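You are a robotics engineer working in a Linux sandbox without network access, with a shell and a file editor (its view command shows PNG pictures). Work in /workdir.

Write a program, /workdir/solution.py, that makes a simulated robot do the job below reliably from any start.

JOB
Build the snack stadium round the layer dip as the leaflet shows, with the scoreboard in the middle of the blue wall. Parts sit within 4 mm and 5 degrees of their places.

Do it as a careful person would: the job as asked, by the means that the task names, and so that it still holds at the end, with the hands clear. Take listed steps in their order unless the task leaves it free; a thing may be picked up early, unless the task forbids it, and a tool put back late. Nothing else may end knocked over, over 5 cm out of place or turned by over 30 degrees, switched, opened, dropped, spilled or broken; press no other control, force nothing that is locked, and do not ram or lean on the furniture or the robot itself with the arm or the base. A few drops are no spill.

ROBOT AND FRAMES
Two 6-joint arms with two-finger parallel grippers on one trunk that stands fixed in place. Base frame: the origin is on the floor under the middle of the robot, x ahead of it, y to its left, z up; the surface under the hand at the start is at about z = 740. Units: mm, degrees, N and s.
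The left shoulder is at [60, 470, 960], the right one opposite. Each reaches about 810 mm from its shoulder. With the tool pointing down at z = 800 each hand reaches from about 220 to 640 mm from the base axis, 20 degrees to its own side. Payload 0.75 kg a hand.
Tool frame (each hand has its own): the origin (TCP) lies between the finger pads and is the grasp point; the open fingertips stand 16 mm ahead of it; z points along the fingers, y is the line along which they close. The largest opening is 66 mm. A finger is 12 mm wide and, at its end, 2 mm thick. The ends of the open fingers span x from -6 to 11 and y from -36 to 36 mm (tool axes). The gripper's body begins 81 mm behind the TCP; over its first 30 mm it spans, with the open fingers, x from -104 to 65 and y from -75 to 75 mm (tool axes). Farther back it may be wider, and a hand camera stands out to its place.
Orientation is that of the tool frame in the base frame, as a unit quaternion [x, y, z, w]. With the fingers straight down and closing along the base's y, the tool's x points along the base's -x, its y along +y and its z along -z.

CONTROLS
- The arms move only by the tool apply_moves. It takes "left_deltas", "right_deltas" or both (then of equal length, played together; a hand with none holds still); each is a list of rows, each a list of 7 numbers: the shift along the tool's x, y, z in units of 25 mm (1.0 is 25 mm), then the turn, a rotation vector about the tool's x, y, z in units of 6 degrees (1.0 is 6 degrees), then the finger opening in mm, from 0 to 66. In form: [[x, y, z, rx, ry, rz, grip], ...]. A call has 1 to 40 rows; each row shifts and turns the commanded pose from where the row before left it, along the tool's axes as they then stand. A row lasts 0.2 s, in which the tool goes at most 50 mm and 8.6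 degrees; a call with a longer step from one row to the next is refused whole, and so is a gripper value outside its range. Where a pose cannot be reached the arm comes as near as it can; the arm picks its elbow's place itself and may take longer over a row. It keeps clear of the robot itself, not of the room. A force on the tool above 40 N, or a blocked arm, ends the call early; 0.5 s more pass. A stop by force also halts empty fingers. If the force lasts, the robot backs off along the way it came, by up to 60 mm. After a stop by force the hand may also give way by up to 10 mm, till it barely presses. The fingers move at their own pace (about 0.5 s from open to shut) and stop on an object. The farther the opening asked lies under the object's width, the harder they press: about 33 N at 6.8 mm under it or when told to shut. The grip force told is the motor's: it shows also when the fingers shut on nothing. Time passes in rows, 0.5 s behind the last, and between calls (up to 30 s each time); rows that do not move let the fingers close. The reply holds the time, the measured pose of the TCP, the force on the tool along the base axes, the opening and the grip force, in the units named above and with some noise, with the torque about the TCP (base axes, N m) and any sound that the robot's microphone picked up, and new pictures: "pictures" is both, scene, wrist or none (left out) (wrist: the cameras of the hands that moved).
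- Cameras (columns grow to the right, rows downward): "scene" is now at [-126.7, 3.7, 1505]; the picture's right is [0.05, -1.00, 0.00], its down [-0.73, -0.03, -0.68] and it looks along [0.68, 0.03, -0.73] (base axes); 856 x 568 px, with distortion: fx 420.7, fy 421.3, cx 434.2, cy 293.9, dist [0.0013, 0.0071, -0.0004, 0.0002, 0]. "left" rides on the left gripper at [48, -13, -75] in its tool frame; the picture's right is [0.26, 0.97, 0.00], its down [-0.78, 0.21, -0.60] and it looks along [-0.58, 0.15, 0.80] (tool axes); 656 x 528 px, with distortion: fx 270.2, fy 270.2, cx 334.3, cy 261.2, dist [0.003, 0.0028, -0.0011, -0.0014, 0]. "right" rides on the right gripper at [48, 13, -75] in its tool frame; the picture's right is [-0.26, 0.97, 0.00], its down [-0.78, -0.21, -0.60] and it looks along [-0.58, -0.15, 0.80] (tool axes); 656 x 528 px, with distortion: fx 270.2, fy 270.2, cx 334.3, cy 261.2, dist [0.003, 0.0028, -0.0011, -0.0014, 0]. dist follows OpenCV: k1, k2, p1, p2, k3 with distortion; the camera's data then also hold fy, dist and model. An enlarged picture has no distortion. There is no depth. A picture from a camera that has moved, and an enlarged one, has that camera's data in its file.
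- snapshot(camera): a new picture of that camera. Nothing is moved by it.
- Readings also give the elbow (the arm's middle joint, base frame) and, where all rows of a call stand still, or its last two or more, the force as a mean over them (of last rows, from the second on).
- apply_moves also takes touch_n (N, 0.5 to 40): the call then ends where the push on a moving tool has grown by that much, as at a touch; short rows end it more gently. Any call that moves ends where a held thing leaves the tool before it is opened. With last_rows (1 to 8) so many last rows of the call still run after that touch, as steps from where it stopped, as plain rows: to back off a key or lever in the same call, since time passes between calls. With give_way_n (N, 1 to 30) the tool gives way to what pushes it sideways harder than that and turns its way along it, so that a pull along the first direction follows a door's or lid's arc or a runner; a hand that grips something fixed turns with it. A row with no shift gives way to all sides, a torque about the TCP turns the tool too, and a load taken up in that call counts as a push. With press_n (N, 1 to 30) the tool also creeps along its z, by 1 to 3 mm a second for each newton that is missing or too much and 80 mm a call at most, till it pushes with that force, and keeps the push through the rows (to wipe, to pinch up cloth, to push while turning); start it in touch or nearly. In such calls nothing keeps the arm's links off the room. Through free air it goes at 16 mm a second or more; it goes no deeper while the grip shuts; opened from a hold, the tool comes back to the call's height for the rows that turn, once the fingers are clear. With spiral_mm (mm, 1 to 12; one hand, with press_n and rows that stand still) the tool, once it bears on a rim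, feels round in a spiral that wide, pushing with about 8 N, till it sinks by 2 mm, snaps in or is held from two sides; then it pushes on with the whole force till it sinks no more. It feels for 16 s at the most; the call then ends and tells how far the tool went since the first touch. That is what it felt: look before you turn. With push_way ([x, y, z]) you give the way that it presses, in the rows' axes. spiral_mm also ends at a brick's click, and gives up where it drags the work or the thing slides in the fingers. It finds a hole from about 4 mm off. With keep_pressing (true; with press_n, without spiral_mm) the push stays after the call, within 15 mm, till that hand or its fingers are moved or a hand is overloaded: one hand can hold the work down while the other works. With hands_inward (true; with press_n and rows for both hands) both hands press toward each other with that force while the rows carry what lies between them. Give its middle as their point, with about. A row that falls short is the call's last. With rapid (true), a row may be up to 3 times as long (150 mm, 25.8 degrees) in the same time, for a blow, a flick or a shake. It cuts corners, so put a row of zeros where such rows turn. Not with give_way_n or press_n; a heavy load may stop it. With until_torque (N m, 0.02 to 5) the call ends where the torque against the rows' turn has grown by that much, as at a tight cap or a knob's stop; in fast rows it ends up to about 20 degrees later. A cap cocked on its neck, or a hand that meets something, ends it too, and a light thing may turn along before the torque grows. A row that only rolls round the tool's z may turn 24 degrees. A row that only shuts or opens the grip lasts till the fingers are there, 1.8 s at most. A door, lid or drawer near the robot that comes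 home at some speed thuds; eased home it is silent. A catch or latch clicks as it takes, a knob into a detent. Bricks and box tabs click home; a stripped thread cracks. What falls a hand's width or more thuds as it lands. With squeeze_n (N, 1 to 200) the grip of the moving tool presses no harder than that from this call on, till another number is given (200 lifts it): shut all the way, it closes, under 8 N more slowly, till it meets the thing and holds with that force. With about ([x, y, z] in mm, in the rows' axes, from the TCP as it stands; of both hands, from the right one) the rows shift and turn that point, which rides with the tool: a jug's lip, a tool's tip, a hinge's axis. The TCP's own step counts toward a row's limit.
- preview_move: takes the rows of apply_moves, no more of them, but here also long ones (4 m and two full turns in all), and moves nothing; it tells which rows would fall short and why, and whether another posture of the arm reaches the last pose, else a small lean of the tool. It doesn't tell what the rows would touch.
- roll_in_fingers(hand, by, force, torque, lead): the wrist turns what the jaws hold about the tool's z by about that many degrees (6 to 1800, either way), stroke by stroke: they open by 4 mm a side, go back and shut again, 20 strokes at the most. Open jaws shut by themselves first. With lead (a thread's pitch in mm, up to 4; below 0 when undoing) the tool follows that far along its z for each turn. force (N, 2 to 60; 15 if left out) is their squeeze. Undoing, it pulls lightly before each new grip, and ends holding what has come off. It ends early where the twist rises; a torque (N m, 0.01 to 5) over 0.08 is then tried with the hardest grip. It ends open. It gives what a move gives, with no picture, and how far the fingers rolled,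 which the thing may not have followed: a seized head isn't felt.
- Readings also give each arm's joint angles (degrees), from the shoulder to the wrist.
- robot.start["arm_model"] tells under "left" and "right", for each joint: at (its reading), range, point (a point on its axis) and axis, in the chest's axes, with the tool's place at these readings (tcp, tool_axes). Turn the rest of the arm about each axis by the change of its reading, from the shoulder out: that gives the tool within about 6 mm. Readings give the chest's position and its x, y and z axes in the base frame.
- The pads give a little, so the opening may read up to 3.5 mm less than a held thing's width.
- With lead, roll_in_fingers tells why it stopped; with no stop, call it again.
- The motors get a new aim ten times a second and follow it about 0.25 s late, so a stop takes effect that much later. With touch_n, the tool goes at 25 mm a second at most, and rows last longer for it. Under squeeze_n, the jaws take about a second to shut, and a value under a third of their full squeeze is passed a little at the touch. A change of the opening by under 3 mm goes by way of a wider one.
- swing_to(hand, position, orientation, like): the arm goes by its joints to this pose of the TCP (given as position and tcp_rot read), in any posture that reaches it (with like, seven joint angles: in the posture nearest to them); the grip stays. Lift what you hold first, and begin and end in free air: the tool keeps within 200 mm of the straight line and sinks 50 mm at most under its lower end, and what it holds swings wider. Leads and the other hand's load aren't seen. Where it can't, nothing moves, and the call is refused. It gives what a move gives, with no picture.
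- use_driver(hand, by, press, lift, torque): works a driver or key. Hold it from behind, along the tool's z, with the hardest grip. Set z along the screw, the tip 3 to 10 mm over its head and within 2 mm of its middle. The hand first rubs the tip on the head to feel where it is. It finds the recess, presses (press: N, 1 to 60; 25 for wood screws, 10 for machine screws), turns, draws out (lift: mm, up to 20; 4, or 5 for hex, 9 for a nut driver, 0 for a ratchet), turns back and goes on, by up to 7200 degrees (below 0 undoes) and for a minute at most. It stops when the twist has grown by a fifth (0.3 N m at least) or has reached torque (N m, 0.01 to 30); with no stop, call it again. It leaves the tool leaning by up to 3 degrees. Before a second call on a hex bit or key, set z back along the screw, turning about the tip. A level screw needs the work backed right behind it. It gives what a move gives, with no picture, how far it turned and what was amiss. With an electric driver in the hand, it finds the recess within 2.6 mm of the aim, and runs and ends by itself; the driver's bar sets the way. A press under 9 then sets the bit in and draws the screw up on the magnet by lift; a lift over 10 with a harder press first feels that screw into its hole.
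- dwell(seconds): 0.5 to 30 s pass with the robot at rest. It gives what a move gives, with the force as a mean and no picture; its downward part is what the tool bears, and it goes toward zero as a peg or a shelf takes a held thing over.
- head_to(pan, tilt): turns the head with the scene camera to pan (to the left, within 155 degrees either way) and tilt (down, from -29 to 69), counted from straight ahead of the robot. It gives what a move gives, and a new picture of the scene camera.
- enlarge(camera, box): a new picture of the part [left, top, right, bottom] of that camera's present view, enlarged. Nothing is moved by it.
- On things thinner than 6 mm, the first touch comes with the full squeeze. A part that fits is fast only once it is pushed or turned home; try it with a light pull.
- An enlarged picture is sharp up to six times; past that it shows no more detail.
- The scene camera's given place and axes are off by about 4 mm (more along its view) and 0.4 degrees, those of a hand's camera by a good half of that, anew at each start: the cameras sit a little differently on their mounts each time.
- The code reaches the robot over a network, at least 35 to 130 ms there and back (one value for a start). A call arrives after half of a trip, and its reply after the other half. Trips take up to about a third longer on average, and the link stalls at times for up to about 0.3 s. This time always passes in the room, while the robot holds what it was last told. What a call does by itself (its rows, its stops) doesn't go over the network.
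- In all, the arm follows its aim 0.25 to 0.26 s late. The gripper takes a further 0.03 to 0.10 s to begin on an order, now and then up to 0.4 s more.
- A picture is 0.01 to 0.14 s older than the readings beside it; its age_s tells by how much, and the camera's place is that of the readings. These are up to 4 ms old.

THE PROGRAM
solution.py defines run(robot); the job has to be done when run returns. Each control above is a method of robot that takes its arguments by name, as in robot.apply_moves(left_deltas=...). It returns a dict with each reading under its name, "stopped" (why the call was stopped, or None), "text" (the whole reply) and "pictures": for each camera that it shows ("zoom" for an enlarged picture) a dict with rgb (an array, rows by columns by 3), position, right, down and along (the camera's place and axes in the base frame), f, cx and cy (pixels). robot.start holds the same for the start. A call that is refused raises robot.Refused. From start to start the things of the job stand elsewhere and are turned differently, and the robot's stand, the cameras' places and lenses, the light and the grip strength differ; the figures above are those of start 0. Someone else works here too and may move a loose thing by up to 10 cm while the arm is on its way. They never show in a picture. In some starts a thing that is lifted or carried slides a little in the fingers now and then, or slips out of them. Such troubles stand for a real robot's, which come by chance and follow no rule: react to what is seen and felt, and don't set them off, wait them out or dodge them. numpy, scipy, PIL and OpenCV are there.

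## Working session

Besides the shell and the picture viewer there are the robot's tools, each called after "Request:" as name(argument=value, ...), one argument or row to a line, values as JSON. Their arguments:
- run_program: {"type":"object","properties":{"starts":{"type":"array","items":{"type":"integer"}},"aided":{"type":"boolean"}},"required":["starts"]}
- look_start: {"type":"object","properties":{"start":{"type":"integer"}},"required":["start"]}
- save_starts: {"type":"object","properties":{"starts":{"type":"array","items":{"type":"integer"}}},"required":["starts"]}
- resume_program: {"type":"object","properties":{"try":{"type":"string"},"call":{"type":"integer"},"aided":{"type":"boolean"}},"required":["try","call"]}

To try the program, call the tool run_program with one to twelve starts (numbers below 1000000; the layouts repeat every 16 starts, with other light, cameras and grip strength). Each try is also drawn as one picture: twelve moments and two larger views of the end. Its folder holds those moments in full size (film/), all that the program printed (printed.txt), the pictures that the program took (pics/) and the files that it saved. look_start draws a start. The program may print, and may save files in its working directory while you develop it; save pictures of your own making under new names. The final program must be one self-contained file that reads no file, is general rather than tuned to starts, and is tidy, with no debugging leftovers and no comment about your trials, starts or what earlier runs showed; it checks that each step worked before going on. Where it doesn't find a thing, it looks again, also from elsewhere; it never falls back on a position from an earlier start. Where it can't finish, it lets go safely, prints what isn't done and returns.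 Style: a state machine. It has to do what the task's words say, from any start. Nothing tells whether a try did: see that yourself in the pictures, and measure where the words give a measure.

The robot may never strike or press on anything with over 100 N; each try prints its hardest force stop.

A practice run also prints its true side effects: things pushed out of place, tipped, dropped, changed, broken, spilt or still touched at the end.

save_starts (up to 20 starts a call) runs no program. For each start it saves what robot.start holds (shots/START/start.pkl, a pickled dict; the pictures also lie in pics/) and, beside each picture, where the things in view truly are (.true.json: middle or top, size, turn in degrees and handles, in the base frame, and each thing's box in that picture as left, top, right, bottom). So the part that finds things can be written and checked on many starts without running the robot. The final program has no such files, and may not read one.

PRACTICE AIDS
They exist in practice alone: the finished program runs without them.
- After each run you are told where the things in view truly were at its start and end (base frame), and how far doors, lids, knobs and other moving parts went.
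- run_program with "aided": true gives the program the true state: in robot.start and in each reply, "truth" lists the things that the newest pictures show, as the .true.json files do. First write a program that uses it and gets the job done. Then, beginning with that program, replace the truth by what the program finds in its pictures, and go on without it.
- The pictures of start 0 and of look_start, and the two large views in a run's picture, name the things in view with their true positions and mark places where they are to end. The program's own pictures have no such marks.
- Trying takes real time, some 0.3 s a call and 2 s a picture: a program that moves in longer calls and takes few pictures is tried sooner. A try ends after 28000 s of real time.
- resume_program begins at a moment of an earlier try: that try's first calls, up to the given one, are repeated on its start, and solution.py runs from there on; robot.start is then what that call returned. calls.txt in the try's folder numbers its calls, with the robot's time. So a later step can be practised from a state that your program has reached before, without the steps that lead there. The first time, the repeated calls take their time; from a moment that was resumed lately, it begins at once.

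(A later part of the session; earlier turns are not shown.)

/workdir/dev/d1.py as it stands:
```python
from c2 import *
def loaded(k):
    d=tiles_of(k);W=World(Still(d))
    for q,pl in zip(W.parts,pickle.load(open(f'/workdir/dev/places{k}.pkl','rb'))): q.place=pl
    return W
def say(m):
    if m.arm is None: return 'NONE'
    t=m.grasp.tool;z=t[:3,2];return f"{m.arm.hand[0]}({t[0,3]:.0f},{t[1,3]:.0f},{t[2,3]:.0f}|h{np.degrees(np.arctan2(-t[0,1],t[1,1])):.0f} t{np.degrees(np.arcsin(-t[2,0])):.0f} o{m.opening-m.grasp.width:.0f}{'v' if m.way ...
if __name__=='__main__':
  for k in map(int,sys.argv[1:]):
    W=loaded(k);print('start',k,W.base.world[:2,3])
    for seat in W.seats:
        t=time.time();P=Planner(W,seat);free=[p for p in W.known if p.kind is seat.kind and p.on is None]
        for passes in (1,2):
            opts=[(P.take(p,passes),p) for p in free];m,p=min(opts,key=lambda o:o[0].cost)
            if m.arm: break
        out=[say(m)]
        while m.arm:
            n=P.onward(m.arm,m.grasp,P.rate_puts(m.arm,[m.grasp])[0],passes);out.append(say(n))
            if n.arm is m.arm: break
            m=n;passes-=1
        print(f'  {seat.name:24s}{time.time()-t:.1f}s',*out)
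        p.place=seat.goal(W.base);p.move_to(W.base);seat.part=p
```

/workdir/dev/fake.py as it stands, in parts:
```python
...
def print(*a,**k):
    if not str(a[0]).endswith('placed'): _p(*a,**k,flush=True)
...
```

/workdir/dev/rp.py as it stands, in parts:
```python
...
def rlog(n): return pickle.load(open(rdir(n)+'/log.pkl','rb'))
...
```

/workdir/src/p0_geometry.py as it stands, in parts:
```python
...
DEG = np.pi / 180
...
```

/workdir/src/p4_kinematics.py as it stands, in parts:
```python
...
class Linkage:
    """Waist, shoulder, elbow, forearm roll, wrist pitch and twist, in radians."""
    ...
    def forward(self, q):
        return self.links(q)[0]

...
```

Request:
run_program(
  starts=[31,38,42,34,20,43,32,29],
)

```text
start 31: the program ran to its end; ended at 458 s after 284 calls; force stops 6, the hardest at 40 N; side effects: stadium dip is still touched; picture: runs/022_start31/film.png
truly, at the start (base frame, mm): stadium base middle [530.0, -5.0, 750.0], turned -90.0 degrees; layer dip dish middle [409.0, -326.0, 770.0], turned 82.0 degrees; red snack tray middle [521.0, -332.0, 761.0], turned -91.0 degrees; blue snack tray middle [587.0, -325.0, 761.0], turned -90.0 degrees; white snack tray middle [669.0, -258.0, 761.0], turned -78.0 degrees; black snack tray middle [669.0, -385.0, 761.0], turned -104.0 degrees; red stadium wall middle [558.0, 473.0, 778.0], turned -4.0 degrees; blue stadium wall middle [556.0, 437.0, 778.0], turned -4.0 degrees; white stadium wall middle [554.0, 401.0, 778.0], turned -4.0 degrees; white stadium wall middle [551.0, 365.0, 778.0], turned -4.0 degrees; corner post middle [441.0, 536.0, 782.0], turned -134.0 degrees; corner post middle [351.0, 165.0, 782.0], turned 100.0 degrees; corner post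 middle [358.0, 272.0, 782.0], turned 61.0 degrees; corner post middle [717.0, 132.0, 782.0], turned 84.0 degrees; goal post middle [437.0, 240.0, 808.0], turned -92.0 degrees; orange pennant middle [602.0, 212.0, 792.0], turned -92.0 degrees
truly, at the end (base frame, mm): stadium base middle [501.0, -4.0, 750.0], turned -93.0 degrees; layer dip dish middle [498.0, -26.0, 899.0], turned -90.0 degrees; red snack tray middle [521.0, -332.0, 761.0], turned -91.0 degrees; blue snack tray middle [587.0, -325.0, 761.0], turned -90.0 degrees; white snack tray middle [669.0, -258.0, 761.0], turned -78.0 degrees; black snack tray middle [669.0, -385.0, 761.0], turned -104.0 degrees; red stadium wall middle [558.0, 473.0, 778.0], turned -4.0 degrees; blue stadium wall middle [556.0, 437.0, 778.0], turned -4.0 degrees; white stadium wall middle [554.0, 401.0, 778.0], turned -4.0 degrees; white stadium wall middle [551.0, 365.0, 778.0], turned -4.0 degrees; corner post middle [441.0, 536.0, 782.0], turned -134.0 degrees; corner post middle [373.0, 621.0, 782.0], turned -180.0 degrees; corner post middle [327.0, 123.0, 782.0], turned 1.0 degrees; corner post middle [554.0, 596.0, 782.0], turned -166.0 degrees; goal post middle [393.0, 241.0, 808.0], turned -92.0 degrees; orange pennant middle [558.0, 211.0, 792.0], turned -93.0 degrees
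[264 L42] CARRY: the right arm stopped: stopped in row 4 (right hand): the force on the tool passed its limit at 40 N (the readings are from after the stop); the commanded pose is now the measured one
[268 L42] REGAIN: the right arm stopped: stopped in row 3 (right hand): the force on the tool passed its limit at 40 N (the readings are from after the stop); the commanded pose is now the measured one
[272 L42] REGAIN: the right arm stopped: stopped in row 3 (right hand): the force on the tool passed its limit at 40 N (the readings are from after the stop); the commanded pose is now the measured one
[276 L42] REGAIN: the right arm stopped: stopped in row 3 (right hand): the force on the tool passed its limit at 40 N (the readings are from after the stop); the commanded pose is now the measured one
[280 L42] REGAIN: the right arm stopped: stopped in row 3 (right hand): the force on the tool passed its limit at 40 N (the readings are from after the stop); the commanded pose is now the measured one
[284 L42] REGAIN: the right arm stopped: stopped in row 4 (right hand): the force on the tool passed its limit at 40 N (the readings are from after the stop); the commanded pose is now the measured one
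seats 0 calls 284 real 1058

start 38: the program ran to its end; ended at 1435 s after 1077 calls; force stops 0; side effects: none; picture: runs/022_start38/film.png
truly, at the start (base frame, mm): stadium base middle [445.0, 32.0, 750.0], turned -88.0 degrees; layer dip dish middle [348.0, -341.0, 770.0], turned 84.0 degrees; red snack tray middle [464.0, -325.0, 761.0], turned -91.0 degrees; blue snack tray middle [532.0, -323.0, 761.0], turned -91.0 degrees; white snack tray middle [616.0, -225.0, 761.0], turned -90.0 degrees; black snack tray middle [612.0, -374.0, 761.0], turned -87.0 degrees; red stadium wall middle [522.0, 508.0, 778.0], turned -10.0 degrees; blue stadium wall middle [515.0, 472.0, 778.0], turned -10.0 degrees; white stadium wall middle [509.0, 437.0, 778.0], turned -10.0 degrees; white stadium wall middle [502.0, 402.0, 778.0], turned -10.0 degrees; corner post middle [310.0, 347.0, 782.0], turned 79.0 degrees; corner post middle [352.0, 408.0, 782.0], turned 27.0 degrees; corner post middle [674.0, 131.0, 782.0], turned 6.0 degrees; corner post middle [384.0, 599.0, 782.0], turned -148.0 degrees; goal post middle [386.0, 291.0, 808.0], turned -92.0 degrees; orange pennant middle [551.0, 262.0, 792.0], turned -92.0 degrees
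truly, at the end (base frame, mm): stadium base middle [446.0, 33.0, 750.0], turned -88.0 degrees; layer dip dish middle [447.0, 34.0, 779.0], turned 92.0 degrees; red snack tray middle [363.0, 31.0, 770.0], turned -88.0 degrees; blue snack tray middle [531.0, 36.0, 770.0], turned -88.0 degrees; white snack tray middle [442.0, 159.0, 770.0], turned 1.0 degrees; black snack tray middle [451.0, -95.0, 770.0], turned -178.0 degrees; red stadium wall middle [325.0, 29.0, 793.0], turned -88.0 degrees; blue stadium wall middle [565.0, 37.0, 793.0], turned -88.0 degrees; white stadium wall middle [440.0, 195.0, 793.0], turned -178.0 degrees; white stadium wall middle [450.0, -131.0, 793.0], turned 2.0 degrees; corner post middle [571.0, -127.0, 791.0], turned -178.0 degrees; corner post middle [321.0, 192.0, 791.0], turned -179.0 degrees; corner post middle [331.0, -134.0, 791.0], turned 92.0 degrees; corner post middle [561.0, 200.0, 791.0], turned -178.0 degrees; goal post middle [444.0, 122.0, 812.0], turned -88.0 degrees; orange pennant middle [570.0, -104.0, 854.0], turned 92.0 degrees
[1077 L215] The stadium is built.
seats 18 calls 1077 real 2649

start 42: the program ran to its end; ended at 1826 s after 1332 calls; force stops 0; side effects: none; picture: runs/022_start42/film.png
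truly, at the start (base frame, mm): stadium base middle [490.0, -69.0, 750.0], turned -90.0 degrees; layer dip dish middle [342.0, -410.0, 770.0], turned 87.0 degrees; red snack tray middle [443.0, -398.0, 761.0], turned -87.0 degrees; blue snack tray middle [517.0, -410.0, 761.0], turned -88.0 degrees; white snack tray middle [603.0, -324.0, 761.0], turned -94.0 degrees; black snack tray middle [620.0, -454.0, 761.0], turned -92.0 degrees; red stadium wall middle [566.0, 397.0, 778.0], turned -10.0 degrees; blue stadium wall middle [559.0, 361.0, 778.0], turned -10.0 degrees; white stadium wall middle [553.0, 326.0, 778.0], turned -10.0 degrees; white stadium wall middle [546.0, 291.0, 778.0], turned -10.0 degrees; corner post middle [310.0, 80.0, 782.0], turned -157.0 degrees; corner post middle [375.0, 243.0, 782.0], turned 62.0 degrees; corner post middle [319.0, 254.0, 782.0], turned 128.0 degrees; corner post middle [681.0, -41.0, 782.0], turned 59.0 degrees; goal post middle [375.0, 186.0, 808.0], turned -92.0 degrees; orange pennant middle [540.0, 159.0, 792.0], turned -92.0 degrees
truly, at the end (base frame, mm): stadium base middle [458.0, -73.0, 750.0], turned -90.0 degrees; layer dip dish middle [459.0, -73.0, 779.0], turned -90.0 degrees; red snack tray middle [375.0, -72.0, 770.0], turned -90.0 degrees; blue snack tray middle [543.0, -73.0, 770.0], turned 90.0 degrees; white snack tray middle [460.0, 54.0, 770.0], turned 180.0 degrees; black snack tray middle [458.0, -200.0, 770.0], turned 180.0 degrees; red stadium wall middle [338.0, -72.0, 793.0], turned -90.0 degrees; blue stadium wall middle [578.0, -73.0, 793.0], turned 90.0 degrees; white stadium wall middle [458.0, 89.0, 793.0], turned 0.0 degrees; white stadium wall middle [457.0, -236.0, 793.0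], turned 179.0 degrees; corner post middle [337.0, -235.0, 791.0], turned 180.0 degrees; corner post middle [339.0, 90.0, 791.0], turned -1.0 degrees; corner post middle [579.0, 89.0, 791.0], turned 90.0 degrees; corner post middle [577.0, -237.0, 791.0], turned 0.0 degrees; goal post middle [459.0, 16.0, 812.0], turned -90.0 degrees; orange pennant middle [577.0, -214.0, 854.0], turned 90.0 degrees
[950 L192] RELEASE: the white wall does not sit in its place
[1332 L267] The stadium is built.
seats 18 calls 1332 real 3413

start 34: the program ran to its end; ended at 1922 s after 1366 calls; force stops 0; side effects: none; picture: runs/022_start34/film.png
truly, at the start (base frame, mm): stadium base middle [484.0, -67.0, 750.0], turned -88.0 degrees; layer dip dish middle [344.0, -409.0, 770.0], turned 90.0 degrees; red snack tray middle [463.0, -395.0, 761.0], turned -95.0 degrees; blue snack tray middle [553.0, -374.0, 761.0], turned -92.0 degrees; white snack tray middle [619.0, -332.0, 761.0], turned -92.0 degrees; black snack tray middle [628.0, -453.0, 761.0], turned -87.0 degrees; red stadium wall middle [495.0, 443.0, 778.0], turned -12.0 degrees; blue stadium wall middle [488.0, 408.0, 778.0], turned -12.0 degrees; white stadium wall middle [481.0, 373.0, 778.0], turned -12.0 degrees; white stadium wall middle [473.0, 338.0, 778.0], turned -12.0 degrees; corner post middle [297.0, 171.0, 782.0], turned -7.0 degrees; corner post middle [658.0, 158.0, 782.0], turned 90.0 degrees; corner post middle [608.0, 263.0, 782.0], turned -139.0 degrees; corner post middle [325.0, 284.0, 782.0], turned 52.0 degrees; goal post middle [364.0, 198.0, 808.0], turned -91.0 degrees; orange pennant middle [530.0, 172.0, 792.0], turned -91.0 degrees
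truly, at the end (base frame, mm): stadium base middle [450.0, -70.0, 750.0], turned -89.0 degrees; layer dip dish middle [450.0, -70.0, 779.0], turned 92.0 degrees; red snack tray middle [367.0, -71.0, 770.0], turned 91.0 degrees; blue snack tray middle [535.0, -67.0, 770.0], turned -89.0 degrees; white snack tray middle [448.0, 58.0, 770.0], turned -179.0 degrees; black snack tray middle [454.0, -196.0, 770.0], turned 1.0 degrees; red stadium wall middle [330.0, -73.0, 793.0], turned -88.0 degrees; blue stadium wall middle [570.0, -68.0, 793.0], turned 91.0 degrees; white stadium wall middle [454.0, -232.0, 793.0], turned 1.0 degrees; white stadium wall middle [444.0, 94.0, 793.0], turned 2.0 degrees; corner post middle [574.0, -230.0, 791.0], turned 1.0 degrees; corner post middle [325.0, 90.0, 791.0], turned 91.0 degrees; corner post middle [334.0, -236.0, 791.0], turned 1.0 degrees; corner post middle [566.0, 97.0, 791.0], turned 91.0 degrees; goal post middle [448.0, 21.0, 812.0], turned -90.0 degrees; orange pennant middle [574.0, -207.0, 854.0], turned 92.0 degrees
[311 L62] GRASP: the black tray does not show where it should be
[877 L161] MEET: the left arm stopped: stopped in row 1 (left hand): the held thing left the tool; the commanded pose is now the measured one
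[1135 L215] ALIGN: the base does not show where it should be
[1366 L256] The stadium is built.
seats 18 calls 1366 real 3524

start 20: the program ran to its end; ended at 1787 s after 1274 calls; force stops 0; side effects: none; picture: runs/022_start20/film.png
truly, at the start (base frame, mm): stadium base middle [480.0, -160.0, 750.0], turned -89.0 degrees; layer dip dish middle [352.0, -537.0, 770.0], turned -104.0 degrees; red snack tray middle [458.0, -475.0, 761.0], turned -90.0 degrees; blue snack tray middle [531.0, -540.0, 761.0], turned 99.0 degrees; white snack tray middle [611.0, -417.0, 761.0], turned -92.0 degrees; black snack tray middle [617.0, -574.0, 761.0], turned -89.0 degrees; red stadium wall middle [475.0, 309.0, 778.0], turned 5.0 degrees; blue stadium wall middle [479.0, 273.0, 778.0], turned 5.0 degrees; white stadium wall middle [482.0, 237.0, 778.0], turned 5.0 degrees; white stadium wall middle [485.0, 201.0, 778.0], turned 5.0 degrees; corner post middle [336.0, 180.0, 782.0], turned -64.0 degrees; corner post middle [289.0, 11.0, 782.0], turned -33.0 degrees; corner post middle [540.0, 428.0, 782.0], turned 122.0 degrees; corner post middle [715.0, 139.0, 782.0], turned -52.0 degrees; goal post middle [320.0, 88.0, 808.0], turned -91.0 degrees; orange pennant middle [485.0, 63.0, 792.0], turned -91.0 degrees
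truly, at the end (base frame, mm): stadium base middle [444.0, -171.0, 750.0], turned -94.0 degrees; layer dip dish middle [444.0, -171.0, 779.0], turned -94.0 degrees; red snack tray middle [361.0, -165.0, 770.0], turned -94.0 degrees; blue snack tray middle [528.0, -175.0, 770.0], turned -94.0 degrees; white snack tray middle [453.0, -43.0, 770.0], turned 176.0 degrees; black snack tray middle [436.0, -296.0, 770.0], turned -4.0 degrees; red stadium wall middle [324.0, -164.0, 793.0], turned -94.0 degrees; blue stadium wall middle [562.0, -179.0, 793.0], turned 86.0 degrees; white stadium wall middle [433.0, -333.0, 793.0], turned -4.0 degrees; white stadium wall middle [454.0, -8.0, 793.0], turned -4.0 degrees; corner post middle [552.0, -341.0, 791.0], turned -4.0 degrees; corner post middle [574.0, -16.0, 791.0], turned 86.0 degrees; corner post middle [313.0, -326.0, 791.0], turned 87.0 degrees; corner post middle [334.0, 0.0, 791.0], turned -4.0 degrees; goal post middle [449.0, -81.0, 812.0], turned 86.0 degrees; orange pennant middle [572.0, -39.0, 854.0], turned -95.0 degrees
[1104 L224] RELEASE: the scoreboard does not sit in its place
[1274 L256] The stadium is built.
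seats 18 calls 1274 real 3282

start 43: the program ran to its end; ended at 1874 s after 1438 calls; force stops 0; side effects: none; picture: runs/022_start43/film.png
truly, at the start (base frame, mm): stadium base middle [480.0, -55.0, 750.0], turned -90.0 degrees; layer dip dish middle [326.0, -375.0, 770.0], turned -90.0 degrees; red snack tray middle [446.0, -355.0, 761.0], turned -109.0 degrees; blue snack tray middle [537.0, -375.0, 761.0], turned -90.0 degrees; white snack tray middle [619.0, -330.0, 761.0], turned -87.0 degrees; black snack tray middle [624.0, -463.0, 761.0], turned -90.0 degrees; red stadium wall middle [505.0, 412.0, 778.0], turned -8.0 degrees; blue stadium wall middle [500.0, 376.0, 778.0], turned -8.0 degrees; white stadium wall middle [494.0, 341.0, 778.0], turned -8.0 degrees; white stadium wall middle [489.0, 305.0, 778.0], turned -8.0 degrees; corner post middle [340.0, 289.0, 782.0], turned 102.0 degrees; corner post middle [419.0, 478.0, 782.0], turned 137.0 degrees; corner post middle [620.0, 250.0, 782.0], turned -3.0 degrees; corner post middle [683.0, 58.0, 782.0], turned -76.0 degrees; goal post middle [370.0, 179.0, 808.0], turned -90.0 degrees; orange pennant middle [536.0, 156.0, 792.0], turned -90.0 degrees
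truly, at the end (base frame, mm): stadium base middle [444.0, -59.0, 750.0], turned -90.0 degrees; layer dip dish middle [444.0, -59.0, 779.0], turned 90.0 degrees; red snack tray middle [361.0, -58.0, 770.0], turned -90.0 degrees; blue snack tray middle [527.0, -60.0, 770.0], turned 90.0 degrees; white snack tray middle [445.0, 67.0, 770.0], turned 0.0 degrees; black snack tray middle [444.0, -185.0, 770.0], turned 0.0 degrees; red stadium wall middle [324.0, -59.0, 793.0], turned -90.0 degrees; blue stadium wall middle [563.0, -62.0, 793.0], turned 90.0 degrees; white stadium wall middle [443.0, -223.0, 793.0], turned 0.0 degrees; white stadium wall middle [443.0, 104.0, 793.0], turned 0.0 degrees; corner post middle [324.0, 104.0, 791.0], turned -1.0 degrees; corner post middle [323.0, -222.0, 791.0], turned 180.0 degrees; corner post middle [563.0, -223.0, 791.0], turned 180.0 degrees; corner post middle [564.0, 103.0, 791.0], turned 180.0 degrees; goal post middle [444.0, 31.0, 812.0], turned -90.0 degrees; orange pennant middle [562.0, -201.0, 854.0], turned 90.0 degrees
[423 L88] BACK_OFF: the white tray does not go into its place
[1438 L290] The stadium is built.
seats 18 calls 1438 real 3473

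start 32: the program ran to its end; ended at 408 s after 244 calls; force stops 0; side effects: none; picture: runs/022_start32/film.png
truly, at the start (base frame, mm): stadium base middle [480.0, -55.0, 750.0], turned -90.0 degrees; layer dip dish middle [341.0, -340.0, 770.0], turned -92.0 degrees; red snack tray middle [465.0, -425.0, 761.0], turned -87.0 degrees; blue snack tray middle [537.0, -375.0, 761.0], turned -90.0 degrees; white snack tray middle [622.0, -323.0, 761.0], turned -99.0 degrees; black snack tray middle [613.0, -457.0, 761.0], turned -72.0 degrees; red stadium wall middle [437.0, 408.0, 778.0], turned 10.0 degrees; blue stadium wall middle [443.0, 373.0, 778.0], turned 10.0 degrees; white stadium wall middle [449.0, 337.0, 778.0], turned 10.0 degrees; white stadium wall middle [455.0, 302.0, 778.0], turned 10.0 degrees; corner post middle [298.0, -31.0, 782.0], turned 171.0 degrees; corner post middle [767.0, 245.0, 782.0], turned 46.0 degrees; corner post middle [697.0, 204.0, 782.0], turned 99.0 degrees; corner post middle [315.0, 243.0, 782.0], turned 163.0 degrees; goal post middle [320.0, 177.0, 808.0], turned -87.0 degrees; orange pennant middle [487.0, 162.0, 792.0], turned -87.0 degrees
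truly, at the end (base frame, mm): stadium base middle [444.0, -59.0, 750.0], turned -91.0 degrees; layer dip dish middle [327.0, -403.0, 770.0], turned -93.0 degrees; red snack tray middle [465.0, -425.0, 761.0], turned -87.0 degrees; blue snack tray middle [537.0, -375.0, 761.0], turned -90.0 degrees; white snack tray middle [622.0, -323.0, 761.0], turned -99.0 degrees; black snack tray middle [613.0, -457.0, 761.0], turned -72.0 degrees; red stadium wall middle [437.0, 408.0, 778.0], turned 10.0 degrees; blue stadium wall middle [443.0, 373.0, 778.0], turned 10.0 degrees; white stadium wall middle [449.0, 337.0, 778.0], turned 10.0 degrees; white stadium wall middle [455.0, 302.0, 778.0], turned 10.0 degrees; corner post middle [401.0, 579.0, 782.0], turned 180.0 degrees; corner post middle [507.0, 555.0, 782.0], turned 180.0 degrees; corner post middle [400.0, 477.0, 782.0], turned 16.0 degrees; corner post middle [315.0, 243.0, 782.0], turned 163.0 degrees; goal post middle [320.0, 177.0, 808.0], turned -87.0 degrees; orange pennant middle [487.0, 162.0, 792.0], turned -87.0 degrees
[169 L24] APPROACH: the dip dish does not show where it should be
[184 L25] APPROACH: the dip dish does not show where it should be
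[199 L26] APPROACH: the dip dish does not show where it should be
[214 L27] APPROACH: the dip dish does not show where it should be
[229 L28] APPROACH: the dip dish does not show where it should be
[244 L29] APPROACH: the dip dish does not show where it should be
seats 0 calls 244 real 961

start 29: the program ran to its end; ended at 1645 s after 1284 calls; force stops 0; side effects: none; picture: runs/022_start29/film.png
truly, at the start (base frame, mm): stadium base middle [503.0, -67.0, 750.0], turned -90.0 degrees; layer dip dish middle [365.0, -345.0, 770.0], turned -92.0 degrees; red snack tray middle [390.0, -499.0, 761.0], turned 3.0 degrees; blue snack tray middle [539.0, -390.0, 761.0], turned -88.0 degrees; white snack tray middle [605.0, -329.0, 761.0], turned -89.0 degrees; black snack tray middle [613.0, -457.0, 761.0], turned -89.0 degrees; red stadium wall middle [495.0, 362.0, 778.0], turned -17.0 degrees; blue stadium wall middle [485.0, 328.0, 778.0], turned -17.0 degrees; white stadium wall middle [474.0, 293.0, 778.0], turned -17.0 degrees; white stadium wall middle [464.0, 259.0, 778.0], turned -17.0 degrees; corner post middle [314.0, -74.0, 782.0], turned -159.0 degrees; corner post middle [598.0, 500.0, 782.0], turned 55.0 degrees; corner post middle [313.0, 121.0, 782.0], turned -32.0 degrees; corner post middle [702.0, 243.0, 782.0], turned 90.0 degrees; goal post middle [370.0, 179.0, 808.0], turned -90.0 degrees; orange pennant middle [536.0, 156.0, 792.0], turned -90.0 degrees
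truly, at the end (base frame, mm): stadium base middle [469.0, -71.0, 750.0], turned -90.0 degrees; layer dip dish middle [470.0, -71.0, 779.0], turned -90.0 degrees; red snack tray middle [386.0, -70.0, 770.0], turned -90.0 degrees; blue snack tray middle [553.0, -71.0, 770.0], turned -90.0 degrees; white snack tray middle [470.0, 57.0, 770.0], turned -180.0 degrees; black snack tray middle [470.0, -198.0, 770.0], turned 180.0 degrees; red stadium wall middle [349.0, -72.0, 793.0], turned -90.0 degrees; blue stadium wall middle [589.0, -72.0, 793.0], turned 90.0 degrees; white stadium wall middle [468.0, -235.0, 793.0], turned 0.0 degrees; white stadium wall middle [468.0, 92.0, 793.0], turned 1.0 degrees; corner post middle [589.0, -235.0, 791.0], turned -180.0 degrees; corner post middle [349.0, 91.0, 791.0], turned 0.0 degrees; corner post middle [589.0, 92.0, 791.0], turned 90.0 degrees; corner post middle [349.0, -235.0, 791.0], turned -90.0 degrees; goal post middle [470.0, 18.0, 812.0], turned -90.0 degrees; orange pennant middle [588.0, -211.0, 854.0], turned 91.0 degrees
[799 L154] CHOOSE: no corner post can be brought to its place
[809 L154] CHOOSE: no corner post can be brought to its place
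[1284 L259] The stadium is built.
seats 18 calls 1284 real 3001
```

```bash
cd /workdir; cut -c1-230 runs/022_start31/log.txt | tail -52 | head -40
```

```text
  ROUTE call 230 t385 real 930
   route l(47,-0,49|h-180 t35 o16v)15.0 [370. 325. 740.]
  CARRY call 230 t385 real 930
      l n23 miss [ 0.6  0.6 -0.6  0.  -0.1  0.3] F [7.0, -8.9, -1.2] 
    L36 x1 0.1s scoreboar 0.93x141/0.00x0 [-2.2  0.   2.   0.4  0.1  0.2] | l[-0.  0.  0.]w17.6c[-0.  0. -0.] ERR[ -3.6  -0.8 150.8   0.3   0.1  -0.1] 
      l n15 miss [-1.1  2.8 -0.7  0.7  0.3  0.4] F [1.5, -1.5, 4.3] 
    L37 x1 0.1s scoreboar 0.84x132/0.00x0 [-0.1  1.6  0.2 -1.5  0.  -1.8] | l[ 0. -0. -0.]w17.6c[-0.  0. -0.] ERR[-1.1 -5.8 11.  -1.   0.1  2.8] 
  SET_DOWN call 237 t397 real 948
      l n5 miss [-0.4  0.3 -0.1 -0.   0.1 -0. ] F [3.1, -2.8, 2.8] 
      l n4 miss [ 2.4 -3.   2.6 -0.3 -0.4 -0.4] F [-4.3, 6.7, 7.0] 
      l n9 miss [ 1.5 -2.   3.1 -0.4 -0.4  0. ] F [0.4, 0.1, -7.9] 
    L38 x1 0.2s scoreboar 0.90x204/1.00x6 [ 1.9 -1.2  0.1  0.1 -0.1 -2.2] | l[ 0.1  0.3 -0.2]w33.7c[-0.  0. -0.] 
  CHOOSE call 244 t405 real 958
ERRAND dip dish[ 408. -323.]->dip dish cpu2 r(72,0,57|h90 t10 o16v)1.7
  APPROACH call 244 t405 real 960
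      l n17 miss [-0.7  1.1 -0.7  0.2  0.3  0.7] F [0.9, -0.3, -6.3] 
      r n31 miss [ 0.2 -0.2 -0.1 -0.  -0.1 -0. ] F [0.8, -0.7, 4.6] 
    L39 x1 0.1s dip dish 0.87x260/0.85x260 [-1.2 -1.1 -0.  -0.   0.1 -1.4] | r[ 0.8 -0.2 -0.3]w20.9c[-0. -0.  0.] 
  GRASP call 250 t420 real 975
      r n7 miss [-0.3 -0.1  0.4  0.   0.1  0.3] F [0.4, 0.4, 4.3] 
    L40 x1 0.2s dip dish 0.83x259/0.85x260 [-0.1 -0.1 -0.  -0.   0.1 -0.1] | r[ 0.  -0.  -0.7]w20.9c[-0. -0.  0.] 
      r n7 miss [-0.  -1.  -0.2 -0.1  0.1  0.1] F [1.3, 1.1, 4.2] 
  LIFT call 255 t426 real 984
      r n8 miss [ 1.1  1.   0.1  0.3 -0.3 -0.1] F [2.8, 1.6, -14.4] 
    L41 x1 0.1s dip dish 0.83x192/0.85x260 [ 0.8 -1.2  2.5  1.4  0.1  0.3] | r[ 0.4 -0.1  0.6]w4.9c[-0. -0.  0.] 
  ROUTE call 258 t428 real 992
   route r(72,0,57|h90 t10 o16z)0.8 [498.7  -0.5 749. ]
  CARRY call 258 t428 real 992
      r n44 miss [ 1.8  0.3  1.6 -0.2 -0.3  0.4] F [-19.2, -18.0, -10.8] 
    L42 x1 0.2s dip dish 0.89x176/0.93x260 [ 0.6  0.1  0.2 -0.3  0.7 -0.4] | base 0.90x190/0.99x260 [-0.2 -0.   0.   0.   0.   0. ] | r[ 1.1 -0.2  0.7]w4.9c[-0.1 -0.1 -0. ] ERR[ -0.3   2.2 144.3  -0.6   0.2   0.7] 
>>> CARRY: the right arm stopped: stopped in row 4 (right hand): the force on the tool passed its limit at 40 N (the readings are from after the stop); the commanded pose is now the measured one
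  RECOVER call 264 t442 real 1019
      r n5 miss [ 3.5  2.7 10.9  1.3 -1.5  0.3] F [-10.5, -9.1, -10.6] 
  REGAIN call 265 t444 real 1022
>>> REGAIN: the right arm stopped: stopped in row 3 (right hand): the force on the tool passed its limit at 40 N (the readings are from after the stop); the commanded pose is now the measured one
  RECOVER call 268 t445 real 1028
      r n2 miss [-2.9  3.7 -0.2  0.  -0.   0.5] F [-15.7, -14.6, -9.4] 
  REGAIN call 269 t446 real 1029
>>> REGAIN: the right arm stopped: stopped in row 3 (right hand): the force on the tool passed its limit at 40 N (the readings are from after the stop); the commanded pose is now the measured one
  RECOVER call 272 t448 real 1035
```

```bash
cd /workdir; cut -c1-230 runs/022_start32/log.txt | grep -A16 "ERRAND dip" | head -44; cat dev/vl.py
```

```text
ERRAND dip dish[ 340. -343.]->dip dish cpu1 r(72,0,57|h90 t-0 o16v)0.6
  APPROACH call 163 t298 real 802
      l n23 miss [-0.6  1.6  1.7  0.2 -0.1  0.2] F [1.2, 1.2, -6.2] 
      r n31 miss [ 0.3  1.1 -0.1 -0.2 -0.2 -0.2] F [2.5, -0.3, 4.8] 
    L24 x3 0.5s dip dish 0.45x260/0.42x260 [0. 0. 0. 0. 0. 0.] | r[0. 0. 0.]w20.6c[-0.  0.  0.] 
>>> APPROACH: the dip dish does not show where it should be
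  RECOVER call 169 t313 real 820
      r n9 miss [-1.1 -0.2 -0.1 -0.   0.2  0.1] F [1.8, 1.3, -8.1] 
      r n31 miss [-0.1 -0.5 -0.6  0.1  0.2 -0.1] F [1.1, -0.7, -5.6] 
  SEARCH call 173 t325 real 829
   lost []
  CHOOSE call 179 t325 real 840
ERRAND dip dish[ 340. -343.]->dip dish cpu0 r(72,0,57|h-90 t-0 o16v)0.6
  APPROACH call 179 t325 real 840
      r n17 miss [ 0.4 -0.6  0.3 -0.3 -0.  -0. ] F [1.8, -0.3, 4.7] 
    L25 x3 0.3s dip dish 0.40x260/0.46x260 [0. 0. 0. 0. 0. 0.] | r[0. 0. 0.]w20.6c[-0.  0. -0.] 
>>> APPROACH: the dip dish does not show where it should be
  RECOVER call 184 t333 real 849
      r n9 miss [ 0.6  0.3 -0.9  0.  -0.  -0.3] F [0.9, -0.2, -7.5] 
      r n16 miss [ 0.1  1.  -0.5  0.2  0.2  0.3] F [1.6, -0.8, -5.9] 
  SEARCH call 188 t342 real 855
   lost []
  CHOOSE call 194 t342 real 865
ERRAND dip dish[ 340. -343.]->dip dish cpu0 r(-72,0,57|h-90 t-0 o16v)0.6
  APPROACH call 194 t342 real 866
      r n14 miss [ 0.2 -0.5 -0.1 -0.1 -0.1  0.1] F [1.6, 1.1, 4.7] 
    L26 x3 0.5s dip dish 0.39x260/0.46x260 [0. 0. 0. 0. 0. 0.] | r[0. 0. 0.]w20.6c[-0. -0. -0.] 
>>> APPROACH: the dip dish does not show where it should be
  RECOVER call 199 t349 real 874
      r n9 miss [ 0.5 -0.3  0.9 -0.  -0.3 -0.4] F [1.3, 0.1, -8.1] 
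      r n13 miss [-0.2 -1.4 -1.   0.1  0.1 -0.2] F [-8.4, 5.8, -7.6] 
  SEARCH call 203 t357 real 881
   lost []
  CHOOSE call 209 t357 real 892
ERRAND dip dish[ 340. -343.]->dip dish cpu0 r(72,0,57|h-90 t40 o10z)3.2
  APPROACH call 209 t357 real 893
      r n18 miss [ 0.2  0.2  1.6  0.1 -0.3  0.1] F [0.3, 2.7, 5.1] 
    L27 x3 0.4s dip dish 0.43x260/0.10x1 [0. 0. 0. 0. 0. 0.] | r[0. 0. 0.]w14.7c[-0.  0. -0.] 
>>> APPROACH: the dip dish does not show where it should be
  RECOVER call 214 t367 real 903
      r n9 miss [-0.3 -0.4 -0.  -0.  -0.   0.3] F [0.9, -1.5, -8.6] 
      r n21 miss [ 2.   0.7  1.6  0.  -0.1  0.3] F [10.2, -5.3, 6.4] 
  SEARCH call 218 t376 real 911
   lost []
import cv2,sys,glob,numpy as np
d=glob.glob(f'/workdir/runs/{sys.argv[1]}*')[0];s=float(sys.argv[2])
ims=[cv2.imread(f'{d}/L{int(n):03d}.jpg') for n in sys.argv[3:]]
w=max(i.shape[1] for i in ims);im=np.vstack([np.pad(i,((0,0),(0,w-i.shape[1]),(0,0))) for i in ims])
cv2.imwrite('/workdir/v/a.jpg',cv2.resize(im,None,fx=s,fy=s,interpolation=cv2.INTER_AREA))
```

```bash
cd /workdir/dev; export OMP_NUM_THREADS=1; cat rp.py | head -40; cat > t.py <<'E'
from rp import *
looks,sends,start,states=rlog('022_start31')
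K=Linkage(start,'right')
for s in sends[-14:]:
    c,st,h,aims,q0,q1,load,t,F,_=s
    print(c,st,h,len(aims),'q',(q1/DEG).round(1),'crook',round((q1[2]+K.kink)/DEG-90,1),'aim',(aims[min(3,len(aims)-1)]/DEG).round(1),'F',F,K.forward(q1)[:3,3].round())
E
python3 t.py; sed -n 260,270p ../runs/022_start31/calls.txt | cut -c1-200
```

```text
"""replay helpers: load a run's log"""
import os;os.environ['OMP_NUM_THREADS']='1'
from d1 import *
from PIL import Image
def rdir(n): return glob.glob(f'/workdir/runs/{n:03d}_*')[0] if isinstance(n,int) else '/workdir/runs/'+n
def rlog(n): return pickle.load(open(rdir(n)+'/log.pkl','rb'))
def rpic(n,no,cam):
    f=f'{rdir(n)}/pics/{no:03d}_{cam}';j=json.load(open(f+'.json'))
    return f,j
class Rob:
    def __init__(s,start): s.start=start
def restore(B,S):
    W=B.world;T=W.parts+W.arms
    for p,(pl,on,rise,sh) in zip(W.parts,S['parts']): p.place,p.on,p.rise,p.shifts=pl,None if on is None else T[on],rise,sh
    for p,(an,g) in zip(W.parts,S['holds']): p.anchor,p.grasp=an,g and Grasp(**g)
    W.seats[:]=[s for s in W.seats if s.name in S['names']]
    for s,i in zip(W.seats,S['seats']): s.part=None if i is None else T[i]
    for a,d in zip(W.arms,S['arms']):
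        a.assume(d['errors'])
        for k,v in d.items(): setattr(a,k,v)
    B.foreman.prepared=S['prepared']
    W.overview=Picture(B.robot.start['pictures']['scene'],S['head'][1]);W.overview.camera=Frame(S['head'][0])
def replay(n,look,L=None):
    L=L or rlog(n);e=[l for l in L['looks'] if l['n']==look][0];B=Builder(Rob(L['start']));restore(B,e['S']);W=B.world;T=W.parts+W.arms
    files=sorted(glob.glob(rdir(n)+'/pics/*.json'));P=[]
    for no,hand,data in e['pics']:
        f=[f for f in files if f.endswith((f'_{hand}.json','_zoom.json')) and np.allclose(json.load(open(f))['position'],data['position'],atol=.06) and abs(json.load(open(f))['cx']-data['cx'])<.06]
        f=min(f,key=lambda f:abs(int(os.path.basename(f).split('_')[0])-(no or 0)))
        d=dict(data,rgb=np.array(Image.open(f[:-4]+'png').convert('RGB')))
        if hand:
            P.append(W.from_hand(W.arms[hand=='right'],d))
        else: P.append(W.from_head(d))
    return B,P,{T[i]:d for i,d in e['doubts']}
def pano(n,W):
    fs=sorted(glob.glob(rdir(n)+'/pics/*zoom.json'))[:6]
    W.table_view=W.from_head(stitched([dict(json.load(open(f)),rgb=np.array(Image.open(f[:-4]+'png').convert('RGB'))) for f in fs]))
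def drawn(pic,sights):
    im=pic.rgb.copy()
    for s in sights:
        if s.picture is pic and s.count:
260 439.3 s apply_moves
261 440.2 s swing_to
262 440.3 s snapshot
263 440.5 s enlarge
264 442.0 s apply_moves
265 443.7 s apply_moves
266 443.8 s snapshot
267 444.0 s enlarge
268 445.4 s apply_moves
269 446.4 s apply_moves
270 446.6 s snapshotTraceback (most recent call last):
  File "/workdir/dev/t.py", line 3, in <module>
    K=Linkage(start,'right')
  File "/workdir/src/p4_kinematics.py", line 24, in __init__
    model = start["arm_model"][hand]
            ~~~~~^^^^^^^^^^^^^
TypeError: string indices must be integers, not 'str'
```

View /workdir/runs/022_start31/film.png

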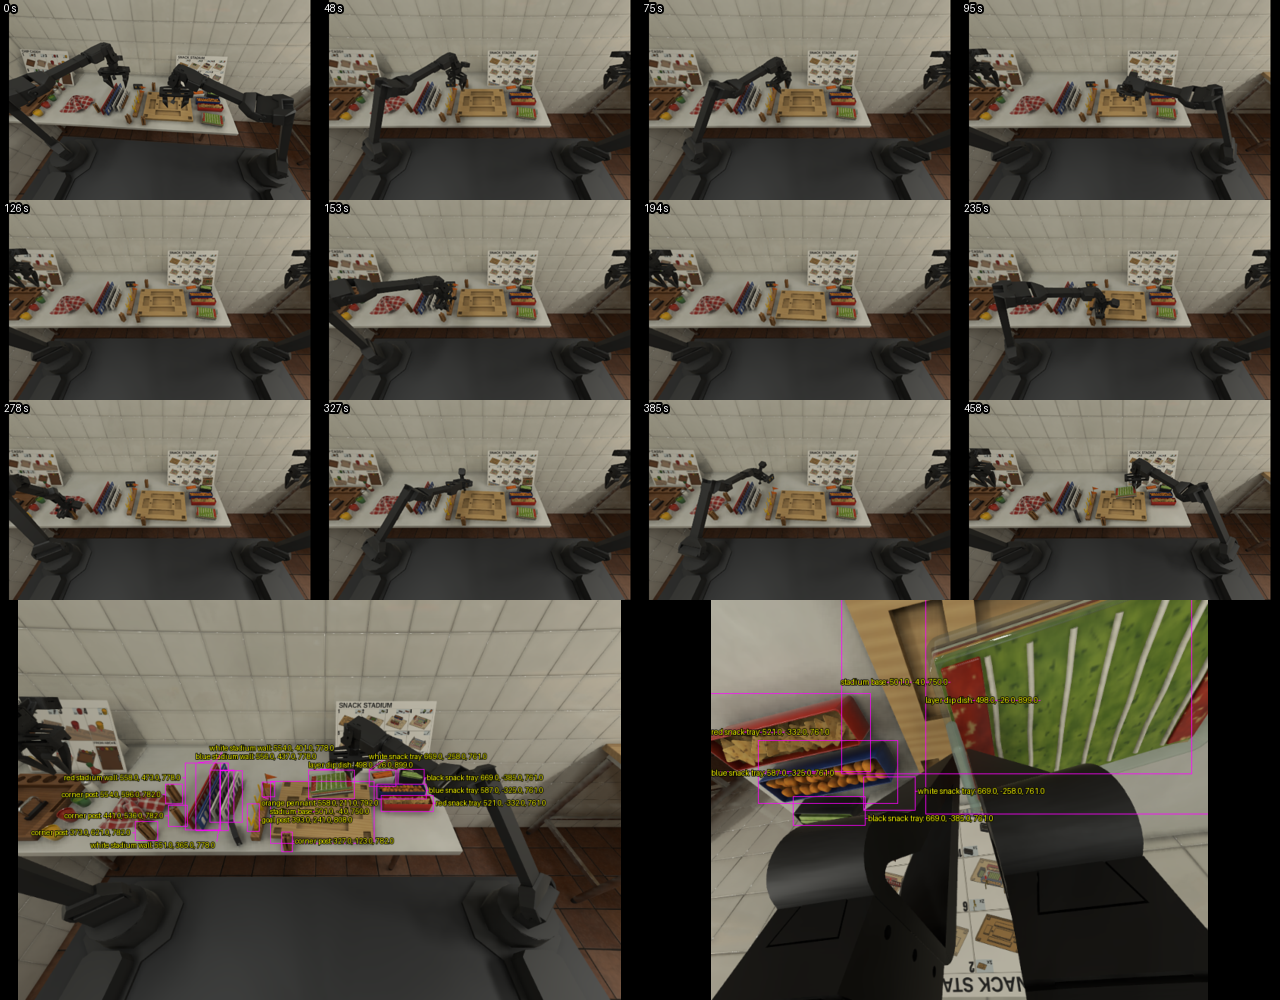

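```bash
cd /workdir/dev; export OMP_NUM_THREADS=1; cat > t.py <<'E'
from rp import *
L=rlog('022_start31')
K=Linkage(L['start'],'right')
for s in L['sends'][-16:]:
    c,st,h,aims,q0,q1,load,t,F,_=s
    print(c,st,h,len(aims),'q',(q1/DEG).round(1),'crook',round((q1[2]+K.kink)/DEG-90,1),'aim',(aims[min(3,len(aims)-1)]/DEG).round(1),'F',F,K.forward(q1)[:3,3].round())
E
python3 t.py; cat ../src/p4_kinematics.py
```

```text
251 GRASP right 7 q [  27.    30.2   94.5    8.6   64.9 -147.8] crook 83.3 aim [  26.9   29.5   94.4    8.7   65.1 -147.7] F [0.4, 0.4, 4.3] [ 419. -256.  823.]
254 GRASP right 7 q [  26.9   33.    95.3    8.9   61.3 -148.3] crook 84.1 aim [  26.8   32.2   95.3    9.    61.5 -148.3] F [1.3, 1.1, 4.2] [ 420. -257.  798.]
255 GRASP right 2 q [  26.9   33.    95.4    9.1   61.2 -148.5] crook 84.2 aim [  26.8   32.6   95.4    9.    60.9 -148.3] F [3.6, 2.9, 4.9] [ 419. -257.  798.]
256 LIFT right 8 q [  26.9   29.1   94.3    8.9   65.8 -147.8] crook 83.1 aim [  26.8   27.8   93.6    8.9   65.  -147.7] F [2.8, 1.6, -14.4] [ 420. -256.  833.]
260 CARRY right 44 q [43.2 48.8 34.7 -5.1 89.2 45.5] crook 23.5 aim [  27.1   18.7   86.2    8.5   81.1 -145.7] F [-19.2, -18.0, -10.8] [501. -80. 949.]
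264 CARRY right 14 q [43.6 48.6 38.5 -5.7 86.8 46.5] crook 27.3 aim [44.  45.5 44.8 -6.3 79.8 48.6] F [-17.0, -16.6, -8.1] [497. -80. 932.]
265 RECOVER right 5 q [43.6 48.8 32.5 -5.7 90.6 45.7] crook 21.3 aim [43.6 47.9 32.5 -5.7 90.7 45.9] F [-10.5, -9.1, -10.6] [501. -78. 962.]
268 REGAIN right 20 q [42.  48.8 33.4 -5.7 91.5 43. ] crook 22.2 aim [35.6 35.  44.8 -4.7 88.7 35.5] F [-5.5, -4.4, -5.5] [507. -94. 956.]
269 RECOVER right 2 q [42.5 48.8 33.3 -5.7 91.5 43. ] crook 22.1 aim [42.  48.8 33.4 -5.7 91.5 43. ] F [-15.7, -14.6, -9.4] [504. -90. 956.]
272 REGAIN right 20 q [41.9 48.6 35.6 -6.2 90.1 42.6] crook 24.3 aim [35.7 34.5 47.2 -5.3 87.  38.4] F [-16.0, -15.1, -9.5] [508. -96. 947.]
273 RECOVER right 4 q [42.7 48.9 33.  -6.2 91.7 42.6] crook 21.8 aim [41.9 47.9 33.2 -6.2 91.5 42.5] F [-8.1, -7.1, -10.3] [504. -89. 957.]
276 REGAIN right 20 q [42.4 48.7 35.4 -6.  90.5 41.9] crook 24.1 aim [35.  33.6 49.1 -4.  85.2 30.3] F [-16.7, -14.8, -9.8] [504. -93. 947.]
277 RECOVER right 4 q [42.8 48.8 33.7 -6.  91.8 41.9] crook 22.5 aim [42.4 48.  33.2 -6.  92.  41.8] F [-6.2, -5.4, -11.1] [502. -90. 954.]
280 REGAIN right 20 q [42.2 48.3 36.2 -5.9 90.1 41.2] crook 25.0 aim [35.5 33.5 49.5 -4.5 85.4 33.7] F [-17.5, -16.2, -9.2] [504. -95. 946.]
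281 RECOVER right 4 q [42.7 48.5 34.5 -5.9 91.8 41.2] crook 23.3 aim [42.2 47.7 33.4 -5.9 92.3 41.1] F [-4.1, -3.4, -10.5] [500. -91. 953.]
284 REGAIN right 20 q [41.6 47.5 39.5 -6.  88.9 40.8] crook 28.3 aim [35.9 33.4 49.5 -5.1 85.7 37.1] F [-10.0, -8.7, -8.2] [ 504. -103.  936.]
# ---------------------------------------------------------------------------
# The arms' kinematics
# ---------------------------------------------------------------------------

TOOL_AXES = np.array([[0.0, 0, 1], [0, 1, 0], [-1, 0, 0]])
JOINTS = [0, 1, 3, 4, 5, 6]


def turn_about(axis, angle):
    """Rotations about x, y or z for an angle or an array of angles."""
    one, two = (axis + 1) % 3, (axis + 2) % 3
    result = np.zeros(np.shape(angle) + (3, 3))
    result[..., axis, axis] = 1
    result[..., one, one] = result[..., two, two] = np.cos(angle)
    result[..., two, one] = np.sin(angle)
    result[..., one, two] = -np.sin(angle)
    return result


class Linkage:
    """Waist, shoulder, elbow, forearm roll, wrist pitch and twist, in radians."""

    def __init__(self, start, hand):
        model = start["arm_model"][hand]
        chest = pose(start["chest position"], np.array(start["chest axes"]).T)
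        points = carry(chest, model["point"])
        self.shoulder, elbow, wrist = points[1], points[3], points[5]
        self.home = chest @ pose(model["tcp"], Rotation.from_matrix(np.array(model["tool_axes"]).T).as_matrix())
        self.upper = np.linalg.norm(elbow - self.shoulder)
        self.fore = np.linalg.norm(wrist - elbow)
        self.hand = np.linalg.norm(self.home[:3, 3] - wrist)
        side = np.sign(model["axis"][0][2])
        self.sign = np.array([side, 1, 1, side, 1, side])
        self.kink = np.arcsin((elbow - self.shoulder)[2] / self.upper) + model["at"][1] * DEG
        self.limits = np.sort(np.array(model["range"])[JOINTS] * self.sign[:, None]) * DEG

    def angles(self, reading):
        return np.array(reading)[JOINTS] * self.sign * DEG

    def links(self, q):
        """The tool's pose, and a point on each joint's axis with that axis."""
        waist = turn_about(2, q[0])
        upper = waist @ turn_about(1, q[1] - self.kink)
        fore = waist @ turn_about(1, q[1] + q[2] - np.pi / 2)
        rolled = fore @ turn_about(0, q[3])
        pitched = rolled @ turn_about(1, q[4])
        elbow = self.shoulder + self.upper * upper[:, 0]
        wrist = elbow + self.fore * fore[:, 0]
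        tool = pose(wrist + self.hand * pitched[:, 0], pitched @ turn_about(0, q[5]) @ TOOL_AXES)
        points = np.array([self.shoulder, self.shoulder, elbow, wrist, wrist, wrist])
        return tool, points, np.array([Z, waist[:, 1], waist[:, 1], fore[:, 0], rolled[:, 1], pitched[:, 0]])

    def forward(self, q):
        return self.links(q)[0]

    def jacobian(self, q, at=None):
        tool, points, axes = self.links(q)
        return np.vstack([np.cross(axes, (tool[:3, 3] if at is None else at) - points).T, axes.T])

    def solve(self, tool):
        """Joint angles for a pose or an array of poses; NaN where the arm is too short."""
        reach = tool[..., :3, 3] - self.hand * tool[..., :3, 2] - self.shoulder
        out, up = np.hypot(reach[..., 0], reach[..., 1]), reach[..., 2]
        span = np.hypot(out, up)
        cosine = (self.upper ** 2 + span ** 2 - self.fore ** 2) / (2 * self.upper * span)
        rise = np.arctan2(up, out) + np.arccos(np.where(np.abs(cosine) < 1, cosine, np.nan))
        dip = np.arctan2(self.upper * np.sin(rise) - up, out - self.upper * np.cos(rise))
        waist = np.arctan2(reach[..., 1], reach[..., 0])
        fore = turn_about(2, waist) @ turn_about(1, dip)
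        rest = np.swapaxes(fore, -1, -2) @ tool[..., :3, :3] @ TOOL_AXES.T
        return np.stack([waist, self.kink - rise, dip + np.pi / 2 - self.kink + rise,
                         np.arctan2(rest[..., 1, 0], -rest[..., 2, 0]),
                         np.arccos(np.clip(rest[..., 0, 0], -1, 1)),
                         np.arctan2(rest[..., 0, 1], rest[..., 0, 2])], -1)

    def read(self, reply, hand):
        """The joint angles that best agree with all of a reply's rounded readings."""
        tool = pose(reply[hand + "_position"], Rotation.from_quat(reply[hand + "_tcp_rot"]).as_matrix())
        return self.refined(self.angles(reply[hand + "_joint angles"]), 0.04 * DEG, tool)

    def refined(self, q, doubt, tool):
        """Angles near these that agree with a reading of the tool's pose."""
        weight = np.r_[np.full(3, 1 / 0.1), np.full(3, 1 / (0.05 * DEG))]
        rows = np.vstack([self.jacobian(q) * weight[:, None], np.eye(6) / doubt])
        miss = np.r_[twist_between(self.forward(q), tool) * weight, np.zeros(6)]
        return q + np.linalg.lstsq(rows, miss, rcond=None)[0]


def tool_turn(heading, tilt=0.0):
    """Fingers down, closing across the heading, and swung towards the heading by the tilt."""
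    return turn_about(2, np.multiply(heading, DEG)) @ turn_about(1, np.multiply(tilt, -DEG)) @ np.diag([-1.0, 1, -1])


def row_between(a, b, grip):
    step = inverse(a) @ b
    return [*(step[:3, 3] / 25).tolist(), *(rotation_vector(step) / DEG / 6).tolist(), float(grip)]
```

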